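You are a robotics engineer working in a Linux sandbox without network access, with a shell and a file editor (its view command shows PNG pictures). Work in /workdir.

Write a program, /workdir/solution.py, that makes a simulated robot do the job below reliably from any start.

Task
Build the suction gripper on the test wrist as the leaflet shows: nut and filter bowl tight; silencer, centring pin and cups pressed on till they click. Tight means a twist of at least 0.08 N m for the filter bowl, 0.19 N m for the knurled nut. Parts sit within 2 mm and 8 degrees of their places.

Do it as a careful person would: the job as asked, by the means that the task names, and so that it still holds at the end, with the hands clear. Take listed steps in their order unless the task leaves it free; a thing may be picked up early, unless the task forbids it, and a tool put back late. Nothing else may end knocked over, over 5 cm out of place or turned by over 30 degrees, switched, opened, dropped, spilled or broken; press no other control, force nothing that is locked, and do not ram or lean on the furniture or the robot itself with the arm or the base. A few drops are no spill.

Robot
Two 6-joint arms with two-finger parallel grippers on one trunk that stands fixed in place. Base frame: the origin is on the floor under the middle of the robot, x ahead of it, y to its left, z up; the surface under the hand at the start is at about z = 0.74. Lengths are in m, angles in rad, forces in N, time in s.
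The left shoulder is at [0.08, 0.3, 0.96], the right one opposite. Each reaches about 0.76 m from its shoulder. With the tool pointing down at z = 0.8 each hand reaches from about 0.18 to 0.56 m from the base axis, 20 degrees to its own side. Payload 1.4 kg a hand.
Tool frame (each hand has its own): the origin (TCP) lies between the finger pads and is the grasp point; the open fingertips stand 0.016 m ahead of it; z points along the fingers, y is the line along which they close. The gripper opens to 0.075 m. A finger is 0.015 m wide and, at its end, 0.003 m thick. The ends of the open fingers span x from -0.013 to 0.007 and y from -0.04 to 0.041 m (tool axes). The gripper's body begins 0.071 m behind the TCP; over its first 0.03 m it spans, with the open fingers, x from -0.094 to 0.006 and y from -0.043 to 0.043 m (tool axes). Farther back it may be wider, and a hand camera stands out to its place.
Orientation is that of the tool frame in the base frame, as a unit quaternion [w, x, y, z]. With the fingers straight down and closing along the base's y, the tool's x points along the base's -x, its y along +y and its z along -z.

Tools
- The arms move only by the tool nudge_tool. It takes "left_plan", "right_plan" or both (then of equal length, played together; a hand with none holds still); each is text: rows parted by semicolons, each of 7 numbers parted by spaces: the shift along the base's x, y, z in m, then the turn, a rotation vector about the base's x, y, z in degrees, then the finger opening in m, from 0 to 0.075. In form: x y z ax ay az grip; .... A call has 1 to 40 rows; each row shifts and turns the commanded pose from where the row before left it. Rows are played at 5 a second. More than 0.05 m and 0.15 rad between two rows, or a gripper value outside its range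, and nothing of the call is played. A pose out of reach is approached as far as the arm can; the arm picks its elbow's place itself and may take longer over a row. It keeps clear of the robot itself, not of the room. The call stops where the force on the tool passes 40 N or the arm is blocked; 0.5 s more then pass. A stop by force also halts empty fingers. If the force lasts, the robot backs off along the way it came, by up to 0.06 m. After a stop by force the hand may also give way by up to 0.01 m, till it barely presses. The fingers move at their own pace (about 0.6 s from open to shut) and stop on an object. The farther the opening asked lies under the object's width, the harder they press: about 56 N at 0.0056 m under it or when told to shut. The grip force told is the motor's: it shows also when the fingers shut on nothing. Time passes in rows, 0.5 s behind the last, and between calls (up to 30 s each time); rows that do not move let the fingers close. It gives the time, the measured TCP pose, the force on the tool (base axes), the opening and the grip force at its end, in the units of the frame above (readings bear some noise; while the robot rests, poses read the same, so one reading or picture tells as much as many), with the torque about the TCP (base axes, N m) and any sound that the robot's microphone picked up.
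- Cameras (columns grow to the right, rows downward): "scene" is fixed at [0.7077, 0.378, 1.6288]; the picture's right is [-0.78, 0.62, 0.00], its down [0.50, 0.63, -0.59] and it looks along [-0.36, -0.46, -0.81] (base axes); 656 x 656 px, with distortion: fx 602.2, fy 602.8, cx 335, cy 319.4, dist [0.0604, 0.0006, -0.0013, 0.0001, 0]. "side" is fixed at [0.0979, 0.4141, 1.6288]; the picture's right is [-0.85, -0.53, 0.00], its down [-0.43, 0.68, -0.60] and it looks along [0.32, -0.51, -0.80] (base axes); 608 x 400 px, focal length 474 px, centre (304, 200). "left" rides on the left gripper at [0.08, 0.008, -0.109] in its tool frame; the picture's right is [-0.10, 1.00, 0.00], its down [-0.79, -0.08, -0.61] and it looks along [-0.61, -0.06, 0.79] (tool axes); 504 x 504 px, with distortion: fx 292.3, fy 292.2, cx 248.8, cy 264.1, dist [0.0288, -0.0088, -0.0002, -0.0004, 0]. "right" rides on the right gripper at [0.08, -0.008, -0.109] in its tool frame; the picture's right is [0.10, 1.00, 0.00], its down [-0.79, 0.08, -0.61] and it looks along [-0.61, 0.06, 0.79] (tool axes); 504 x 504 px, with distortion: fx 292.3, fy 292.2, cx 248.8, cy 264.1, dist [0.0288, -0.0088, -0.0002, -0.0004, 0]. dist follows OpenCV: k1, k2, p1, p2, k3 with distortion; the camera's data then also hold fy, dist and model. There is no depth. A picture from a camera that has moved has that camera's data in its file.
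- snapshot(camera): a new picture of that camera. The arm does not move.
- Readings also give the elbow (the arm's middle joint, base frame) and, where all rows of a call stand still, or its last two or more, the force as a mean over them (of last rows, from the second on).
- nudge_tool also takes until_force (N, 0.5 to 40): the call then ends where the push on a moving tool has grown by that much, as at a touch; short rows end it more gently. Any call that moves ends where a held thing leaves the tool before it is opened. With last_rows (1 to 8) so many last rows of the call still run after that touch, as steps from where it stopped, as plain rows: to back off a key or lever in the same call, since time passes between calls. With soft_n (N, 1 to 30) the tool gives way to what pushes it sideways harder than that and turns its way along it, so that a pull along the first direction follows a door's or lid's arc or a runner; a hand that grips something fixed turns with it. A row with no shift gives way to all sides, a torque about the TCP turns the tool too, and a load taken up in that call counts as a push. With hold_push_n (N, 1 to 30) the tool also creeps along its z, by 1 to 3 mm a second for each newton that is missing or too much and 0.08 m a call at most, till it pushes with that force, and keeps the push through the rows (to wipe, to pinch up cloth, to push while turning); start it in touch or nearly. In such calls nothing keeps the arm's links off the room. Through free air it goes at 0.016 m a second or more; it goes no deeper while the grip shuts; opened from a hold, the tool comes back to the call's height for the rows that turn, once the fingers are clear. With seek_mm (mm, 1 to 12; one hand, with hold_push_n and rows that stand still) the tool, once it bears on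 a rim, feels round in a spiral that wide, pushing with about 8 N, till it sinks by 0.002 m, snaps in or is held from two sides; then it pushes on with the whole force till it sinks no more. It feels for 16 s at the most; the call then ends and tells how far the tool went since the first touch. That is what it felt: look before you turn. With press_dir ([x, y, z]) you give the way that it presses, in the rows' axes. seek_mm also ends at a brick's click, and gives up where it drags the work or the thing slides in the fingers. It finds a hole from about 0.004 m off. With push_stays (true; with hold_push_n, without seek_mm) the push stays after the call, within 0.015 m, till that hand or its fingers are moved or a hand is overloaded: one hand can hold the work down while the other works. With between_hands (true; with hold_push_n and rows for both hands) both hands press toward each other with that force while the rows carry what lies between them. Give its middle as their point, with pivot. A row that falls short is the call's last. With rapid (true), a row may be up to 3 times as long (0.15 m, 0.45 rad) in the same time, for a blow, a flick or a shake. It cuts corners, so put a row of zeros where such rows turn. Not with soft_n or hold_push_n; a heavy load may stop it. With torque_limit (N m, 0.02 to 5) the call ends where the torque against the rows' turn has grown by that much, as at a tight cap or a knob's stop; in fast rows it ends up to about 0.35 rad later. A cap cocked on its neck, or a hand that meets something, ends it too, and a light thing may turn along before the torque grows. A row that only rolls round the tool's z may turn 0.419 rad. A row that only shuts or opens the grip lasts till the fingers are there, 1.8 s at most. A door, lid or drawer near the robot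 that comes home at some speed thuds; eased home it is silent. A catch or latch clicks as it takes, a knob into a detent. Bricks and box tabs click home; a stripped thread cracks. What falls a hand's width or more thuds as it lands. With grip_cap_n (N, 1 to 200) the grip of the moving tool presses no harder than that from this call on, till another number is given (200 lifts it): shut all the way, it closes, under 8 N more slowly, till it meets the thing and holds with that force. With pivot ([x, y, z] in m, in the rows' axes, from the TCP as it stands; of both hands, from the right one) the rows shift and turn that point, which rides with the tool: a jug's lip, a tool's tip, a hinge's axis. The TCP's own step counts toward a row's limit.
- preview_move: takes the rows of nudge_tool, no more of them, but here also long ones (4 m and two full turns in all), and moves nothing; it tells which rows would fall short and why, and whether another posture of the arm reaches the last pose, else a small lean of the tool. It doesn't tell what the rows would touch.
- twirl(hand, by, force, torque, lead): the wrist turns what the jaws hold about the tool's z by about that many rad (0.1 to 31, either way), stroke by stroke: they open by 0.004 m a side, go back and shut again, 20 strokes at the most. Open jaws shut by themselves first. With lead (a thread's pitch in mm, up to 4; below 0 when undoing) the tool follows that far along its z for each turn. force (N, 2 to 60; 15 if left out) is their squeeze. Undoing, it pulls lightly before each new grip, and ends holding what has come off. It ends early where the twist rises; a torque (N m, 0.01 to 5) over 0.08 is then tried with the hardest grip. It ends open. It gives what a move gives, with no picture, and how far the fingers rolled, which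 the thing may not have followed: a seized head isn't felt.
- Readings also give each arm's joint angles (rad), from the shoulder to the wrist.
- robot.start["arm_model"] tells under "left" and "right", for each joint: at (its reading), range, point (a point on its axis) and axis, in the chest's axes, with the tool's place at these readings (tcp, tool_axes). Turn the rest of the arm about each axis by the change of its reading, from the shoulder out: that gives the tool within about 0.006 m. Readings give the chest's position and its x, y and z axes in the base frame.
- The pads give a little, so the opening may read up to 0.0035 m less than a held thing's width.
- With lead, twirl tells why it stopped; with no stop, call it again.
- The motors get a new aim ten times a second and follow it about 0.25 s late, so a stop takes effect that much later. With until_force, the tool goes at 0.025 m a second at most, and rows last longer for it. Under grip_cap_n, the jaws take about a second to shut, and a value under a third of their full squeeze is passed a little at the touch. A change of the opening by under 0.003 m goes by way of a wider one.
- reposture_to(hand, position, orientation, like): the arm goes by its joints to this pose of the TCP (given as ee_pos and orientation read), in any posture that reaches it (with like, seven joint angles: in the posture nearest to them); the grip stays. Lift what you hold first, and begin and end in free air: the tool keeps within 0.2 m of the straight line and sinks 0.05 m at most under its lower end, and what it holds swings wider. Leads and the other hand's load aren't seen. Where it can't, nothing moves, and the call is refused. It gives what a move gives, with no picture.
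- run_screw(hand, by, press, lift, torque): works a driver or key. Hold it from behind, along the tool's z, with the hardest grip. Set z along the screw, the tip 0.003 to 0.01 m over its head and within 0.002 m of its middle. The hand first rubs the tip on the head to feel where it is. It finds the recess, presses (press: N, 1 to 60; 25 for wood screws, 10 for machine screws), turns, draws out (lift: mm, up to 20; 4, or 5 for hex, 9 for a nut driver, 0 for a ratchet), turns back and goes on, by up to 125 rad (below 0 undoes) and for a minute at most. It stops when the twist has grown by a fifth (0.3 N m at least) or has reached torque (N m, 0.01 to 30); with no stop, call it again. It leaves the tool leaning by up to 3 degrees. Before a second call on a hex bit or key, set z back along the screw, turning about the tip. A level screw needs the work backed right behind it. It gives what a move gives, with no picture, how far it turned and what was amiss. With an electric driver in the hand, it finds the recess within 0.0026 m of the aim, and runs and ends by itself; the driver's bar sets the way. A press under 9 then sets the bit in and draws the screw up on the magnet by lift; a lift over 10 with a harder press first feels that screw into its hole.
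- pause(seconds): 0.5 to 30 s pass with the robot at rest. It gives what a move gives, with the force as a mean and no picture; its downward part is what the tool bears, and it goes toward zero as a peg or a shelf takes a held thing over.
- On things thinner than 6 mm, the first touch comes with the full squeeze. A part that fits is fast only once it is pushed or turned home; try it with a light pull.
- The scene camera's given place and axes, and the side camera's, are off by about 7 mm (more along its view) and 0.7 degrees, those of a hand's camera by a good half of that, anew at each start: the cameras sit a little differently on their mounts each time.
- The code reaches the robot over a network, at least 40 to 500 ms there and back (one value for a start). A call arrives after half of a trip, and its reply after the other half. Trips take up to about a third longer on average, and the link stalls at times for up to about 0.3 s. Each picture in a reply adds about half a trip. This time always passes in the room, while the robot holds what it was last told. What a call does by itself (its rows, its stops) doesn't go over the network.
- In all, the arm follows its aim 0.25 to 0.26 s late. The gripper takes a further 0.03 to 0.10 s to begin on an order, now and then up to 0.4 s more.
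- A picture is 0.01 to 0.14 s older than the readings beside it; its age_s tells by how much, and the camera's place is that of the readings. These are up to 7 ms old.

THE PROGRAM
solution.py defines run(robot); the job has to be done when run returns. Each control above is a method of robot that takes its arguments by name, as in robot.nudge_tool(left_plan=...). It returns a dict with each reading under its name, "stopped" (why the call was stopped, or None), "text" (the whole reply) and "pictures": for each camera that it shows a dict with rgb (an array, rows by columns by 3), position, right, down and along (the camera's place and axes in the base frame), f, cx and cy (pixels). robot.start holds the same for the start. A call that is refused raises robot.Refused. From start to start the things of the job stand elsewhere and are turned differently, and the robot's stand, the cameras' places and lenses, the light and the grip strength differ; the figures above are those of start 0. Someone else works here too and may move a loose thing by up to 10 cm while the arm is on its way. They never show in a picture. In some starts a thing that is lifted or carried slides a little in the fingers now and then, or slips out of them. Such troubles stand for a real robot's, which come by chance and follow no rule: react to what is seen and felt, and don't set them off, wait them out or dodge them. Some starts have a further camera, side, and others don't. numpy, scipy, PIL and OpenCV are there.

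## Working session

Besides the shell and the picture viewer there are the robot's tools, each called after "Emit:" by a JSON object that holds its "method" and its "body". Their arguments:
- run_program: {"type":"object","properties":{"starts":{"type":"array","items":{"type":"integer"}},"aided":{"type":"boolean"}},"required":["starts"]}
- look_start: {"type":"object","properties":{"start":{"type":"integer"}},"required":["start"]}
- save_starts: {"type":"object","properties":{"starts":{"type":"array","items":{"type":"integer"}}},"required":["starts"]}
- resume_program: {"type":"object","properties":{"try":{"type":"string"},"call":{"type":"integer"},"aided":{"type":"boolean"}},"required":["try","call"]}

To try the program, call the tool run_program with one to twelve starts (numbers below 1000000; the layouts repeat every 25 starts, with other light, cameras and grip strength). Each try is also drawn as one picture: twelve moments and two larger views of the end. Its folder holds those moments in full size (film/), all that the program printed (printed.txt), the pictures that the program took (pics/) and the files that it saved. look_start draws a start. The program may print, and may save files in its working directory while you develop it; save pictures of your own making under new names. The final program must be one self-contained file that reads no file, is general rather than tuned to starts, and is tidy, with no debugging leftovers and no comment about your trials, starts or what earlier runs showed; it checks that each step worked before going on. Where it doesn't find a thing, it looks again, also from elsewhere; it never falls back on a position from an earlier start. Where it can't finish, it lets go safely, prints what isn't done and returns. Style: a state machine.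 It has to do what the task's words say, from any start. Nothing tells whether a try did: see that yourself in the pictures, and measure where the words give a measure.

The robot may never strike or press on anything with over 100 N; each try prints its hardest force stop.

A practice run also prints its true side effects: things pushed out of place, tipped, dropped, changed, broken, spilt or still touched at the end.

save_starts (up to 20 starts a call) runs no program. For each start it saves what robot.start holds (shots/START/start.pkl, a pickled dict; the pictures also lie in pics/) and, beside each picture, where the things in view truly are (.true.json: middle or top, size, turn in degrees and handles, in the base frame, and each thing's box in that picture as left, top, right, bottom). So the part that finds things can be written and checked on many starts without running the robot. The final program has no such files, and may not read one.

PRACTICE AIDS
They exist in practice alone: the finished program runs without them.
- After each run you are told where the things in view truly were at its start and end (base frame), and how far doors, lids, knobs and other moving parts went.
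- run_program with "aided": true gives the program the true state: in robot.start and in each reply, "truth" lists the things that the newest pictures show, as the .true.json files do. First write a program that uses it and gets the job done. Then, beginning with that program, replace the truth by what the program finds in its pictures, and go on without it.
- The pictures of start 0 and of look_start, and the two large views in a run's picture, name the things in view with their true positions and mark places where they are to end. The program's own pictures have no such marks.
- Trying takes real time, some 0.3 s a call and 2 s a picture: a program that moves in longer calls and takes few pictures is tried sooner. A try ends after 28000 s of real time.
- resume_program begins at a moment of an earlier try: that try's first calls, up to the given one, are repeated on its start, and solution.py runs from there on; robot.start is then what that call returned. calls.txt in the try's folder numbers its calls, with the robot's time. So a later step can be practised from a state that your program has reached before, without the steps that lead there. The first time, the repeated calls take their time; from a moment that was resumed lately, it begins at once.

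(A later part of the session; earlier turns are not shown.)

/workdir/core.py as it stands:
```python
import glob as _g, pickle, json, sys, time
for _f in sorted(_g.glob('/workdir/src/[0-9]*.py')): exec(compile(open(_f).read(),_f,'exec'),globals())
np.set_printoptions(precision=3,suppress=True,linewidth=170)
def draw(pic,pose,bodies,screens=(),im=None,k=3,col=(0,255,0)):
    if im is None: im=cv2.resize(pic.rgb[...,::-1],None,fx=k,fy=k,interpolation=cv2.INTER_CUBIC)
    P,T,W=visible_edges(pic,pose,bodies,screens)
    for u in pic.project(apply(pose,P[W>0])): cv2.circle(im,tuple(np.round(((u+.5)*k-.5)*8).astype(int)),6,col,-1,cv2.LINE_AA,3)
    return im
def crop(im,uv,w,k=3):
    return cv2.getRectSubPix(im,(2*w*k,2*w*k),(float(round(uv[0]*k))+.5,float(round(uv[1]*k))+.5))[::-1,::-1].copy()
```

```bash
cd /workdir && ls && wc -l src/* && cat dev/plan_all.py
```

```text
ba0.pkl
ba0.py
ba1.pkl
ba1.py
ba2.log
ba2.pkl
build.py
build_dev.py
cal0.py
cams.pkl
core.py
dev
fing.py
finger.pkl
geo.py
geomodel.py
pics
resume.txt
runs
shots
show_ba.py
solution.py
src
start0
survey.py
t1.py
util.py
v
views.pkl
x_views.py
xlib.py
    13 src/00_head.py
    94 src/10_frames.py
   118 src/20_shape.py
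   138 src/25_parts.py
   216 src/30_picture.py
   130 src/35_search.py
   100 src/40_kinematics.py
   199 src/50_world.py
   212 src/60_arm.py
   276 src/70_plan.py
    37 src/75_seats.py
   163 src/80_cell.py
   277 src/85_skills.py
   119 src/87_screw.py
   246 src/90_job.py
  2338 total
exec(open('/workdir/core.py').read()); exec(open('/workdir/dev/aid.py').read())
import json,glob,pickle
WP={9:(.441,-.351),14:(.493,-.053),18:(.493,.047),24:(.493,-.303)}
W={n:WP.get(n,(.493,y)) for n,y in WR.values()}
BD={2:(.175,.022,5.2),1:(.172,.018,-4.7),20:(.122,-.014,5.1),10:(.168,-.1,-.8),24:(.176,-.104,1),11:(.193,-.021,0),6:(.156,.038,-2.6),14:(.148,-.035,2.5),7:(.185,-.043,-1),18:(.178,-.049,4),9:(.159,-.092,-2.7),19:(.168,-.056,0)}
def truth(n):
    T={}
    for m in (n,n+25):
      for f in glob.glob(f'/workdir/shots/{m}/pics/*.true.json'):
        for t in json.load(open(f))['things']: T[t['name'],tuple(np.round(t['centre'],2))]=t
    return list(T.values())
def setup(n):
    start=pickle.load(open(f'/workdir/shots/{n}/start.pkl','rb')); cell=Job(type('R',(),dict(start=start))); w=cell.world
    cell.wrist=Body(w,WRIST,w.table,frame((*W[n],0),yaw=-np.pi/2),spread(1,1)); Body(w,RACK,cell.wrist,frame(RACK_PLACE),spread(1,1)); T=truth(n); aided_add(cell,T)
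    if n in BD: Body(w,BOARD,w.table,frame((W[n][0]+BD[n][0],W[n][1]+BD[n][1],0),yaw=(BD[n][2]-90)*DEG),spread(1,1))
    for t in T:
        if t['tilt']>20:
            R=rotation(UP*{1:57,7:74}[n]*DEG)@rotation((0,t['tilt']*DEG,0)); Body(w,STEM,w.table,frame(np.array(t['centre'])-UP*TABLE-R@(0,0,.022),R),spread(1,1))
    return cell
tilt=lambda m:'%s%d'%(m.arm.side[0],round(np.degrees(np.arctan2(-m.grasp[2,0],-m.grasp[2,2]))))
def one(n):
    c=setup(n); w=c.world; s='%2d'%n; t=time.time(); c.unseen=0
    for b in w.things(): b.sure=True
    c.survey()
    while True:
        seat=c.open_seat()
        if not seat: break
        part=None
        if c.loose(seat.kind):
            try: c.choose(); part=c.part; m=c.move
            except GiveUp as e: s+=' '+seat.kind.name.split()[-1][:3]+':NONE'; part=c.loose(seat.kind)[0]; m=None
            if m and (not m.home or m.cost>3): s+=' %s%s:%s!%.0f%s'%(part.kind.name.split()[-1][:3],'*'*(part.kind is not seat.kind),tilt(m),m.cost,'' if m.home else '>' if stands(m.goal) else '_')
            if m and not m.home: part.local=inverse(w.table.pose)@m.goal; c.early=[p for p in c.early if p is not part or not stands(p.pose)]; continue
        part=part or Body(w,seat.kind,w.table,frame(),spread(1,1))
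        part.put(c.carrier_of(seat),seat.local,spread(1,1)); part.seat=seat; seat.part=part; c.seat=seat; c.done()
    return s+' %ds'%(time.time()-t)
if __name__=='__main__':
    import multiprocessing as mp
    for s in mp.Pool(2).imap(one,[int(a) for a in sys.argv[1:]] or range(25)): print(s,flush=True)
```

```bash
cd /workdir && cat src/90_job.py
```

```text
# ---------------------------------------------------------------- the state machine

MOST_ATTEMPTS, MOST_SETBACKS, MOST_VIEWS = 14, 10, 90


class GiveUp(Exception):
    """The job can't be finished."""


class Job(Bench):
    """Each state is a method that does one step, checks it and returns the next state."""

    def __init__(self, robot):
        super().__init__(robot)
        self.seats, self.seat, self.part, self.move, self.insertion = leaflet(), None, None, None, None
        self.attempts, self.setbacks, self.views, self.trouble, self.regrasp = 0, 0, 0, None, False
        self.lookouts = [(y, turn) for turn in (0.0, 0.5, -0.5) for y in (-0.2, 0.1, -0.45, 0.35)]
        self.trials, self.tour, self.early = list(itertools.product(self.arms, (0.4, -0.4))), [], []

    def run(self):
        state = self.locate
        while state:
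            try:
                state = state()
            except GiveUp as reason:
                print(f"Giving up: {reason}.")
                state = self.abandon
            except Exception as trouble:
                self.trouble, state = trouble, self.recover

    # -- finding things

    def glance(self, point, distance, turn=0.0, arms=None):
        if self.go_to_view(point, distance, turn, arms):
            self.look(self.arm, search=True)

    def locate(self):
        """Looks from high up for the test wrist and the leaflet."""
        if self.lookouts and not self.bodies(BOARD):
            y, turn = self.lookouts.pop(0)
            self.glance(np.array([0.5, y, TABLE]), 0.4, turn)
            return self.locate
        if not self.wrist:
            raise GiveUp("the test wrist wasn't found")
        self.lookouts, self.unseen = [], 0.05
        self.trials.sort(key=lambda trial: trial[0] is not self.arm)
        return self.calibrate

    def calibrate(self):
        """Shows each arm the test wrist from two sides, which tells how far the arm is off its readings."""
        if not self.trials:
            return self.begin_survey
        arm, turn = self.trials.pop(0)
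        self.glance(apply(self.wrist.pose, UP * 0.04), 0.28, turn, [arm])
        return self.calibrate

    def begin_survey(self):
        rows = [(x, y) for k, y in enumerate((0.11, 0.29, -0.07, -0.25)) for x in (0.11, -0.04, -0.19)[::(-1) ** k]]
        self.tour = [(np.r_[self.wrist.pose[:2, 3] + row, TABLE], turn) for turn in (0.0, 0.6, -0.6) for row in rows]
        self.views, self.unseen = 0, 0.05
        return self.survey

    def survey(self):
        """Looks round until every part has been seen twice, or there is nowhere left to look."""
        unsure = [part for part in self.loose() if not part.sure and part.visits < 2]
        self.views += 1
        if self.views > MOST_VIEWS or not (unsure or self.missing() and (self.hints or self.tour)):
            self.hints, self.tour, self.unseen = [], [], 0.0
            self.early = [part for part in self.loose() if part.sure and (not stands(part.pose) or self.walled_in(part))]
            return self.choose
        if unsure:
            part = min(unsure, key=lambda part: np.linalg.norm((part.pose - self.arm.hand.pose)[:2, 3]))
            part.visits += 1
            self.glance(part.pose[:3, 3], 0.24, 0.4 * (-1) ** part.visits)
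        elif self.hints:
            self.glance(self.hints.pop(), 0.27)
        else:
            point, turn = self.tour.pop(0)
            self.toppled.update(self.missing() if turn else ())
            self.glance(point, 0.27, turn)
        return self.survey

    # -- deciding

    def open_seat(self, kind=None):
        """The next seat to be filled, of all or for a kind of part; of like ones, the farthest from the robot."""
        seats = [seat for seat in self.seats if not seat.done and kind in (None, seat.kind)]
        return max((seat for seat in seats if seat.kind is seats[0].kind), default=None,
                   key=lambda seat: round(self.place_of(seat)[0, 3] / 0.02))

    def walled_in(self, part):
        """Whether the growing gripper would keep the hand from the part."""
        if not self.open_seat(part.kind) or np.linalg.norm((part.pose - self.wrist.pose)[:2, 3]) > 0.25:
            return False
        last = max(k for k, seat in enumerate(self.seats) if seat.kind is part.kind)
        coming = [(seat.kind.shape, self.place_of(seat)) for seat in self.seats[:last] if not seat.part]
        earlier = [other for other in self.loose() if PARTS.index(other.kind) <= PARTS.index(part.kind)]
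        now, then = (Carry(self.arms, self.obstacles(*earlier, further=further), part).least() for further in ([], coming))
        return then > max(now + 1, 1.5 * EASY)

    def neighbours(self, parts):
        return [other for other in self.loose() if other not in parts and self.open_seat(other.kind) and any(
            np.linalg.norm((other.pose - part.pose)[:2, 3]) < 0.06 + part.shape.radius + other.shape.radius for part in parts)]

    def plan(self, part, may_seat=True):
        seat = self.open_seat(part.kind)
        goals = alike(part.kind, shifted(self.place_of(seat), UP * (seat.loose - seat.height)))
        return Carry(self.arms, self.obstacles(part), part).best(goals, seat.rise, may_seat and seat is self.seat)

    def choose(self):
        """Picks the next move: first what can't wait, then the part that is due, else what stands in its way."""
        self.seat, self.part, self.attempts = self.open_seat(), None, self.attempts + 1
        if not self.seat:
            return self.finish
        if self.attempts > MOST_ATTEMPTS:
            raise GiveUp(f"the {self.seat.kind.name} couldn't be fitted")
        if self.seat.part:
            return self.screw
        if self.hints and self.missing():
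            return self.begin_survey
        due = self.loose(self.seat.kind)
        early = [part for part in self.loose() if part in self.early and self.open_seat(part.kind)]
        for part in early * (self.attempts < MOST_ATTEMPTS / 2) + due + self.neighbours(due):
            self.part, self.move = part, self.plan(part, stands(part.pose))
            if self.move.arm:
                return self.approach
        raise GiveUp(f"the {self.seat.kind.name} " + ("can't be reached" if due else "wasn't found"))

    # -- moving a part

    def approach(self):
        """Hovers over the part. If it isn't quite as it was thought to be, the move is planned anew."""
        part, move, before = self.part, self.move, self.part.local
        self.use(move.arm)
        self.travel(move.arm, shifted(part.pose @ move.grasp, UP * HOVER), move.opening)
        self.sight(part, search=bool(self.missing()))
        step = step_between(before, part.local)
        changed = np.linalg.norm(step[:3]) > 6 * MM or np.linalg.norm(step[3:6 if part.kind.period else 5]) > 5 * DEG
        return self.choose if changed else self.pick

    def pick(self):
        self.regrasp = not stands(self.part.pose)
        self.take(self.part, self.move.grasp)
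        return self.carry

    def carry(self):
        """Plans the way on with the part as it really lies in the fingers."""
        self.regrasp |= self.check_load() is False
        self.move = self.plan(self.part, not self.regrasp)
        if not self.move.arm:
            raise Trouble(f"there is no place for the {self.part.kind.name}")
        return self.insert if self.move.home else self.relay

    def relay(self):
        self.set_down(self.move.goal)
        self.early = [part for part in self.early if part is not self.part or not stands(part.pose)]
        return self.choose

    def insert(self):
        self.insertion = Insertion(self, self.seat, self.move.goal)
        self.insertion.run()
        return self.release

    def release(self):
        self.let_go(self.wrist)
        return self.check

    def check(self):
        """Makes sure that the part sits where it belongs, if need be from other sides."""
        seat, part, insertion = self.seat, self.part, self.insertion
        for turn in (None, 0.5, -0.5):
            if turn is None or self.go_to_view(part.pose[:3, 3], 0.22, turn):
                there, offset = self.look(self.arm, part, spread(2, 3)), insertion.offset
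                if there and np.hypot(*offset[:2]) < SEAT_SLACK and offset[2] < seat.rest + SEAT_SLACK:
                    break
        else:
            if there and self.plan(part).arm:
                self.move = self.plan(part)
                return self.approach
            raise Lost(f"the {part.kind.name} isn't in its seat")
        lift = max(offset[2] - seat.height, 0) if seat.torque else 0
        part.put(self.carrier_of(seat), seat.local @ frame(UP * lift, yaw=insertion.yaw), SEATED)
        part.seat, seat.part, self.part = seat, part, None
        return self.screw if seat.torque else self.done

    def screw(self):
        Screwing(self, self.seat).run()
        return self.done

    def done(self):
        self.seat.done, self.attempts, self.setbacks, self.insertion, self.snags = True, 0, 0, None, []
        return self.choose

    # -- when something goes wrong

    def recover(self):
        """Gets the hand clear. A part that it still holds is tried once more, then taken anew; a lost one is sought."""
        arm, part, self.setbacks = self.arm, self.part, self.setbacks + 1
        if self.setbacks > MOST_SETBACKS:
            raise GiveUp(self.trouble)
        if not isinstance(self.trouble, Lost):
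            self.snags.append(arm.hand.pose)
        arm.relax()
        if self.holds() and arm.clicked and self.insertion and self.seat.clicks:
            return self.release
        if self.holds():
            self.regrasp |= self.setbacks % 2 == 0
            self.lift()
            return self.carry
        if arm.load or part and isinstance(self.trouble, Lost):
            self.toppled.add(part.kind)
            self.forget(part)
            arm.load = self.part = None
        if arm.opening > 2 * MM and arm.grip == 0:
            arm.set_grip(min(arm.opening + 2 * RELEASE_GAP + 2 * MM, WIDE_OPEN))
        if self.wrist and arm.hand.pose[2, 3] < TABLE + 0.2:
            self.lift()
        return self.locate if self.lookouts else self.calibrate if self.trials else self.survey if self.tour else self.choose

    def abandon(self):
        """Puts down what is held and clears the hands."""
            if self.holds():
                self.lift()
                move = self.plan(self.arm.load, False)
                if move.arm:
                    self.set_down(move.goal)
            if self.holds():
                pose = self.arm.hand.pose
                drop = apply(self.arm.load.pose, self.arm.load.shape.corners)[:, 2].min() - TABLE
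                with contextlib.suppress(Stopped):
                    self.arm.follow(self.arm.line(shifted(pose, -UP * drop), 0.005), touching=True, until_force=12)
                self.let_go(self.world.table)
        return self.finish

    def finish(self):
        for arm in sorted(self.arms, key=lambda arm: arm is not self.arm):
                self.park(arm)
        undone = [seat.kind.name + " (not tight)" * bool(seat.part) for seat in self.seats if not seat.done]
        print("Not done: " + ", ".join(undone) if undone else "The suction gripper is built.")


def run(robot):
    Job(robot).run()
```

```bash
cd /workdir && cat src/60_arm.py src/75_seats.py src/80_cell.py
```

```text
# ---------------------------------------------------------------- driving an arm

WIDE_OPEN = 0.075
STIFFNESS = np.array([80.0, 80.0, 80.0, 10.0, 10.0, 10.0])
JOINT_JUMP = 0.004
SHOULDER = np.eye(6)[1]
BLOCKED_LAG = np.array([18, 22, 22, 30, 30, 30]) * 0.001


def read_pose(reply, side):
    w, x, y, z = reply[side + "_orientation"]
    return frame(reply[side + "_ee_pos"], Rotation.from_quat([x, y, z, w]).as_matrix())


def base_step(pose, other):
    """Shift and turn from one pose to the other, in base axes."""
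    return np.r_[other[:3, 3] - pose[:3, 3], rotation_vector(other[:3, :3] @ pose[:3, :3].T)]


def eased(rows):
    even = np.arange(1, rows + 1) / rows
    return (1 - np.cos(np.pi * even)) * 0.35 + 0.3 * even


class Stopped(Trouble):
    """The robot ended a move early."""


class Friction:
    """For each joint, the middle and half the width of the band within which its aim doesn't move it."""

    def __init__(self):
        self.band = np.c_[[0, -3, -3, 0, 0, 0], [7, 23, 14, 18, 13, 13]] * 0.001
        self.covariance = np.tile(np.diag([0.005, 0.004]) ** 2, (6, 1, 1))

    def lead(self, signs):
        return self.band[:, 0] + signs * self.band[:, 1]

    def drift(self, amount):
        self.covariance += amount * np.diag([0.003, 0.0015]) ** 2

    def learn(self, lags, signs):
        """Takes in the lags of the joints that have just come to rest in free air."""
        for joint in np.flatnonzero(signs * (np.abs(lags - self.lead(signs)) < 0.03)):
            rates, covariance = np.array([1, signs[joint]]), self.covariance[joint]
            gain = covariance @ rates / (rates @ covariance @ rates + 0.002 ** 2)
            self.band[joint] += gain * (lags[joint] - rates @ self.band[joint])
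            covariance -= np.outer(gain, rates @ covariance)
        self.band[:, 1] = np.maximum(self.band[:, 1], 0.002)


class Arm:
    """Plays joint paths. The aim runs ahead of each moving joint by what its friction takes."""

    def __init__(self, robot, world, side):
        self.robot, self.side, self.chain = robot, side, Chain(robot.start, side)
        tool = read_pose(robot.start, side)
        self.aim = self.chain.solve(tool)[0]
        self.hand = Hand(world, self.chain, self.aim)
        self.mount = inverse(tool) @ Picture(robot.start["pictures"][side]).pose
        self.camera = Body(world, None, self.hand, self.mount, spread((2, 2.2, 4.5), 0.25))
        self.semblance, self.friction = Semblance(world), Friction()
        self.grip, self.load, self.touching, self.clicked = WIDE_OPEN, None, False, False
        self.read(robot.start)
        self.reset_aim()

    @property
    def joints(self):
        return self.hand.joints

    @property
    def lag(self):
        return self.aim - self.joints - self.sag(self.joints)

    @property
    def blocked(self):
        """Whether more than friction holds a joint back."""
        return (np.abs(self.lag - self.friction.lead(0)) - self.friction.band[:, 1] > BLOCKED_LAG).any()

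    def sag(self, joints):
        """How far the aim must lie off the joints to bear the load."""
        return self.chain.rates(joints)[2] / STIFFNESS * self.load.kind.weight if self.load else 0.0

    def read(self, reply):
        self.reply, self.opening = reply, reply[self.side + "_opening"]
        self.listen(reply)
        self.hand.shape = hand_shape(round(self.opening / MM, 1), camera=False)
        self.hand.move(self.chain.solve(read_pose(reply, self.side))[0])
        return reply

    def listen(self, reply):
        heard = [line for line in reply.get("text", "").splitlines() if line.startswith("heard")]
        self.clicked |= any("snap" in line or "click" in line for line in heard)
        return reply

    def reset_aim(self):
        """Makes the place where the arm rests its aim again; after a stop, the aim isn't known."""
        reply = self.read(self.robot.pause(seconds=0.5))
        self.aim = self.joints
        with contextlib.suppress(self.robot.Refused):
            self.read(self.robot.reposture_to(hand=self.side, position=reply[self.side + "_ee_pos"],
                                              orientation=reply[self.side + "_orientation"],
                                              like=reply[self.side + "_joint angles"]))

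    def picture(self):
        picture = Picture(self.listen(self.robot.snapshot(camera=self.side))["pictures"][self.side])
        self.hand.move(self.chain.solve(picture.pose @ inverse(self.mount))[0])
        return picture

    def play(self, aims, grips=None, touching=False, **options):
        """Sends the aims as rows, in as many calls as it takes."""
        rows, last = [], self.aim
        for aim, grip in zip(aims, np.broadcast_to(self.grip if grips is None else grips, len(aims))):
            step = base_step(self.chain.pose(last), self.chain.pose(aim))
            parts = int(max(np.linalg.norm(step[:3]) / 0.048, np.linalg.norm(step[3:]) / 0.145)
                        / (3 if options.get("rapid") else 1)) + 1
            rows += [np.r_[step[:3] / parts, step[3:] / parts / DEG, grip]] * parts
            last, self.grip = aim, grip
        self.aim = last
        for first in range(0, len(rows), 40):
            plan = "; ".join(" ".join(f"{value:.7f}" for value in row) for row in rows[first:first + 40])
            reply = self.read(self.robot.nudge_tool(**{self.side + "_plan": plan}, **options))
            if reply["stopped"] or "out of reach" in reply["text"]:
                self.reset_aim()
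                self.hand.strain(3)
                self.touching = True
                raise Stopped(reply["stopped"] or f"the {self.side} arm fell short")
        if touching or self.touching:
            self.hand.strain(3 if touching else 1)
        self.touching = touching
        return self.reply

    def leading(self, path):
        """The aims that make the joints follow a path of readings, and the way in which each last moves."""
        aims, last, signs = [], self.joints, np.zeros(6)
        rest = np.clip(self.lag, self.friction.lead(-1), self.friction.lead(1))
        for joints in path:
            signs = np.where(np.abs(joints - last) < 2e-5, signs, np.sign(joints - last))
            aims.append(joints + self.sag(joints) + np.where(signs, self.friction.lead(signs), rest))
            last = joints
        return np.array(aims), signs

    def follow(self, path, force=0.0, touching=False, **options):
        """Moves along a path. A downward force on the load grows evenly on the way."""
        start, (aims, signs) = self.joints, self.leading(path)
        if force:
            rates = self.chain.rates(self.joints, self.load.pose[:3, 3] if self.load else None)
            aims = aims - np.outer(np.linspace(0, force, len(aims) + 1)[1:], rates[2] / STIFFNESS)
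        self.play(list(aims) + [aims[-1]], touching=touching or force > 0, **options)
        self.friction.drift(min(np.abs(self.joints - start).sum(), 1) + 0.05)
        if not self.touching:
            ran = signs * (self.joints - np.vstack([start, path])[-7:][0]) > JOINT_JUMP
            self.friction.learn(self.lag, signs * ran)

    def legs(self, stations, speed=1.0):
        """Rows of joints that pass the stations, slowing at each."""
        path, last = [], self.joints
        for station in stations:
            poses = self.chain.pose(np.linspace(last, station, 5))
            steps = np.array([base_step(a, b) for a, b in zip(poses, poses[1:])])
            length = max(np.linalg.norm(steps[:, :3], axis=1).sum() / 0.032,
                         np.linalg.norm(steps[:, 3:], axis=1).sum() / 0.1, np.abs(station - last).max() / 0.13)
            path += list(last + eased(int(length / speed) + 2)[:, None] * (station - last))
            last = station
        return path

    def line(self, pose, pace=0.012):
        """Rows of joints that take the tool straight to the pose."""
        start = self.hand.pose
        step = base_step(start, pose)
        shares = eased(int(max(np.linalg.norm(step[:3]) / pace, np.linalg.norm(step[3:]) / (5 * pace))) + 2)
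        poses = np.array([frame(start[:3, 3] + s * step[:3], rotation(s * step[3:]) @ start[:3, :3]) for s in shares])
        joints, room = self.hand.solve(poses)
        if room[-1] < 0.01:
            raise Trouble("a place is out of reach")
        return list(joints + shares[:, None] * (self.hand.joints_for(pose) - joints[-1]))

    def inch(self, step, rows=3, **options):
        """Moves some joints by a small step and leaves the others alone."""
        signs = np.sign(step)
        edge = self.joints + self.sag(self.joints) + self.friction.lead(signs)
        edge = np.where(signs * (edge - self.aim) > 0, edge, self.aim)
        self.play([edge + step * min(k / rows, 1) for k in range(rows + 2)], **options)

    def miss(self, pose, point):
        """Shift of a point of the tool and turn that are still needed to reach the pose, in base axes."""
        return np.r_[apply(pose, point) - apply(self.hand.pose, point), base_step(self.hand.pose, pose)[3:]]

    def trim(self, pose, point, allowed, tries=4):
        """Brings a point of the tool to its place within the allowed errors, with as few joints as will do it."""
        for _ in range(tries):
            miss = self.miss(pose, point) / allowed
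            if np.linalg.norm(miss) < 1 or self.blocked:
                break
            rates = self.chain.rates(self.joints, apply(self.hand.pose, point)) / allowed[:, None]
            choices = []
            for used in list(itertools.product((0, 1), repeat=6))[1:]:
                step = np.linalg.lstsq(rates * used, miss, rcond=1e-6)[0] * used
                scatter = np.where(np.abs(step) < JOINT_JUMP, 0.6, 0.4) * JOINT_JUMP * used
                choices.append((((miss - rates @ step) ** 2).sum() + ((rates * scatter) ** 2).sum(), step))
            step = min(choices, key=lambda choice: choice[0])[1]
            self.inch(step - (self.hand.bend(self.joints + 2 * step) - self.hand.bent) * (step != 0))

    def relax(self, opening=None):
        """Takes all strain out of the arm, then moves the fingers."""
        aim = self.joints + self.friction.lead(0)
        self.play([self.aim + share * (aim - self.aim) for share in (0.5, 1, 1)])
        if opening is not None:
            self.set_grip(opening)

    def set_grip(self, opening, **options):
        self.play([self.aim], opening, touching=self.touching, **options)
# ---------------------------------------------------------------- the leaflet

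STUD_TOP = 145
APPROACH = 0.016


class Seat:
    """A part's place in the gripper, on the part of a base seat or on the test wrist.

    Heights are in mm over the foot of the test wrist: the final one, the gates, where the part's underside meets a pin
    or a hole's rim on the way down, and the one at which it is let go to drop or to be screwed the rest of the way.
    """

    def __init__(self, kind, height, gates, base=None, at=(0, 0), loose=None, lead=0.0, torque=0.0, clicks=False):
        self.kind, self.base, self.lead, self.torque, self.clicks = kind, base, lead * MM, torque, clicks
        self.height, self.loose, self.gates = height * MM, (loose or height) * MM, np.array(gates) * MM
        self.local = frame(np.r_[np.array(at) * MM, self.height - (base.height if base else 0)])
        self.nominal = base.nominal @ self.local if base else self.local
        self.rest, self.rise = self.loose if torque else self.height, self.gates[0] - self.loose + APPROACH
        self.part, self.done = None, False


def leaflet():
    """The seats in the order in which they are filled."""
    coupling = Seat(COUPLING, 55, [STUD_TOP, 62.7], loose=56.5)
    ejector = Seat(EJECTOR, 67, [STUD_TOP, 74], coupling)
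    element = Seat(ELEMENT, 94.5, [110.8], ejector, FILTER_PLACE)
    cartridge = Seat(CARTRIDGE, 75.3, [89], ejector, NOZZLE_PLACE)
    bowl = Seat(BOWL, 89, [114.5], ejector, FILTER_PLACE, loose=94, lead=1.5, torque=0.08)
    silencer = Seat(SILENCER, 89, [105], cartridge, clicks=True)
    manifold = Seat(MANIFOLD, 89, [STUD_TOP, 96], ejector)
    stems = [Seat(STEM, 91, [101], manifold, place) for place in STEM_PLACES]
    keeper = Seat(KEEPER, 104.4, [STUD_TOP, 126], manifold)
    nut = Seat(NUT, 112, [STUD_TOP], loose=120, lead=1.25, torque=0.19)
    cups = [Seat(CUP, 126, [135.5], stem, clicks=True) for stem in stems]
    pin = Seat(PIN, 135, [STUD_TOP], clicks=True)
    return [coupling, ejector, element, cartridge, bowl, silencer, manifold, *stems, keeper, nut, pin, *cups]
# ---------------------------------------------------------------- seeing

GONE, SEEN, FOUND = 0.22, 0.36, 0.41
NEAR = 0.37
ROUGH = [RACK, BOARD]
RACK_PLACE = (0.214, 0.02, 0)


class Cell:
    """The robot at its bench, and what its hand cameras tell of the things on it."""

    def __init__(self, robot):
        self.robot, self.world = robot, World()
        self.arms = [Arm(robot, self.world, side) for side in ("left", "right")]
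        self.wrist, self.toppled, self.hints = None, set(), []
        for arm in self.arms:
            self.see_fingers(arm, Picture(robot.start["pictures"][arm.side]))

    def bodies(self, kind):
        return [body for body in self.world.things() if body.kind is kind]

    def loose(self, kind=None):
        """The parts that stand or lie on the table, the surest first."""
        return sorted((body for body in self.world.things() if body.parent is self.world.table
                       and body.kind in ([kind] if kind else PARTS)), key=lambda body: -body.merit - body.sure)

    def missing(self):
        return [kind for kind in PARTS if sum(body.sure for body in self.bodies(kind)) < kind.count]

    def forget(self, body):
        body.known = False
        if body.sure:
            self.hints.append(np.r_[body.pose[:2, 3], TABLE])

    def screens(self, arm, without=None):
        view = inverse(arm.camera.pose)
        return [(body.shape, view @ body.pose) for body in self.world.things() + [other.hand for other in self.arms]
                if body is not without]

    def see_fingers(self, arm, picture):
        fit = find(picture, [(arm.hand.shape, np.eye(4))], *self.world.expect(arm.hand, arm.camera),
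                   self.screens(arm, arm.hand))
        if fit.support > 0.58:
            self.world.learn(arm.hand, arm.camera, fit)

    def see(self, arm, picture, body, slip=None):
        """Fits a known body in the picture: True if it is there, False if not, None if the picture can't tell.

        slip is the covariance of a step that it may or may not have made.
        """
        seen = arm.semblance if body is arm.load else body
        guess, covariance = self.world.expect(seen, arm.camera)
        if picture.shows(apply(guess, body.shape.corners)).mean() < 0.1:
            return None
        model, screens = [(body.shape, np.eye(4))], self.screens(arm, body)
        fit = find(picture, model, guess, covariance, screens)
        if slip is not None:
            other = find(picture, model, guess, covariance + slip, screens, most=3)
            if other.support > max(fit.support + 0.06, SEEN) and other.count > 0.7 * fit.count:
                body.doubt(slip)
                fit = other
        body.fit = fit
        if fit.count < 30:
            return None
        if fit.support < SEEN or fit.weakest < GONE or fit.surprise > 30:
            return False
        self.world.learn(seen, arm.camera, fit, trusted=body.kind not in ROUGH)
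        return True

    def review(self, arm, picture, body):
        """Sees a landmark, and keeps count of whether a loose part is still where it was."""
        there = self.see(arm, picture, body)
        if there is None or body not in self.loose():
            return
        if there:
            body.sure, body.hits, body.merit = True, min(body.hits + 1, 3), 0.7 * body.merit + 0.3 * body.fit.support
        elif np.linalg.norm(body.fit.pose[:3, 3]) < NEAR and body.fit.count > 70:
            body.hits -= 4 if body.fit.support < GONE else 1
            if body.hits < 0:
                self.forget(body)

    def look(self, arm, part=None, slip=None, also=(), search=False):
        """Takes a picture and fits the landmarks in it, then the part. Tells of the part as see does."""
        self.picture = picture = arm.picture()
        marks = [body for body in self.world.things() if body is not part and (
            search if body.kind in ROUGH else body.parent is self.world.table or body.seat and body.kind.period or body in also)]
        marks.sort(key=lambda body: (body.kind is not WRIST and not body.sure, body.kind in ROUGH, -body.shape.size))
        for body in marks:
            self.review(arm, picture, body)
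        there = part and self.see(arm, picture, part, slip)
        if search:
            self.discover_fixtures(arm)
        if search and self.wrist:
            self.discover(arm)
        return there

    def on_bench(self, x, y):
        """Whether a loose part may be there: beside the test wrist, and not under the leaflet."""
        free = (np.abs(x - self.wrist.local[0, 3] + 0.02) < 0.3) & (np.abs(y - self.wrist.local[1, 3] - 0.025) < 0.405)
        for board in self.bodies(BOARD):
            across, back, _ = apply(inverse(board.local), np.stack([x.ravel(), y.ravel(), 0 * x.ravel()], 1)).T
            free &= ((np.abs(across) > 0.216) | (back < -0.005)).reshape(x.shape)
        return free

    def search(self, arm, region, distance):
        view, rates = self.world.relation(self.world.table, arm.camera)
        return Search(self.picture, view, rates @ self.world.covariance @ rates.T, self.screens(arm), region, distance)

    def discover_fixtures(self, arm):
        """Searches the last picture for the test wrist, with the rack bolted down beside it, and the leaflet behind."""
        if not self.wrist:
            self.wrist = self.discover_fixture(arm, WRIST, lambda x, y: (x > 0.25) & (x < 0.7), 0.55)
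            if not self.wrist:
                return
            Body(self.world, RACK, self.wrist, frame(RACK_PLACE), spread((6, 6, 0.2), (0.1, 0.1, 1)))
        ahead, left = self.wrist.local[:2, 3]
        if not self.bodies(BOARD):
            self.discover_fixture(arm, BOARD, lambda x, y: (np.abs(x - ahead - 0.2) < 0.12) & (np.abs(y - left) < 0.2), 0.8)

    def discover_fixture(self, arm, kind, region, distance):
        search = self.search(arm, region, distance)
        for pose in search.propose(templates_of(kind)[0]):
            body = self.place(kind, pose, 30)
            fit = find(self.picture, [(body.shape, np.eye(4))], *self.world.expect(body, arm.camera), search.screens, 4)
            body.known = fit.weakest > FOUND and fit.count > 0.5 * len(kind.shape.edges)
            if body.known:
                self.world.learn(body, arm.camera, fit, trusted=False)
                return body

    def discover(self, arm):
        """Searches the last picture for what is missing, large things first, and for what looks like it."""
        missing = self.missing()
        if not missing:
            return
        search = self.search(arm, self.on_bench, NEAR)
        small = [kind for kind in PARTS if not kind.period and (kind in missing or kind.colour in ("white", "steel"))]
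        for kinds in ([kind for kind in missing if kind.period], small):
            finds = [Find(search, template, pose) for kind in kinds
                     for template in templates_of(kind)[:None if kind in self.toppled and kind in missing else 1]
                     for pose in search.propose(template)]
            for found in sorted(finds, key=lambda found: -found.merit):
                if found.merit > FOUND and (found.cover & search.free).sum() > 0.4 * found.cover.sum():
                    body = self.place(found.kind, found.pose, 30)
                    fit = Fit(self.picture, [(body.shape, np.eye(4))], *self.world.expect(body, arm.camera),
                              search.screens, found.fitted, (1.3, 0.9))
                    self.world.learn(body, arm.camera, fit, trusted=False)
                    body.merit, search.free = found.merit, search.free & ~found.cover

    def place(self, kind, pose, doubt, body=None):
        """A body at a pose on the table, within doubt (mm). Beside a fixture it may rest on that."""
        if not body:
            spares = [node for node in self.world.nodes if isinstance(node, Body) and not node.known]
            body = spares[0] if spares else Body(self.world, kind, None, pose, np.zeros((6, 6)))
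            body.sure, body.hits, body.visits = False, 0, 0
        beside = kind not in FIXTURES and any(
            other.shape.distance(apply(inverse(other.pose) @ self.world.table.pose @ pose, kind.shape.corners)).min() < 0.004
            for other in self.bodies(WRIST) + self.bodies(RACK))
        lying = abs(pose[2, 2]) < 0.99
        tilt = 12 if lying and beside else 5 if lying else 0.15
        errors = spread((doubt, doubt, 3 if beside else 1 if lying else 0.2), (tilt, tilt, 1.5 + doubt / 4))
        body.kind, body.seat = kind, None
        body.put(self.world.table, pose, about(kind.shape.middle * UP, in_own_axes(pose, errors)))
        return body
```

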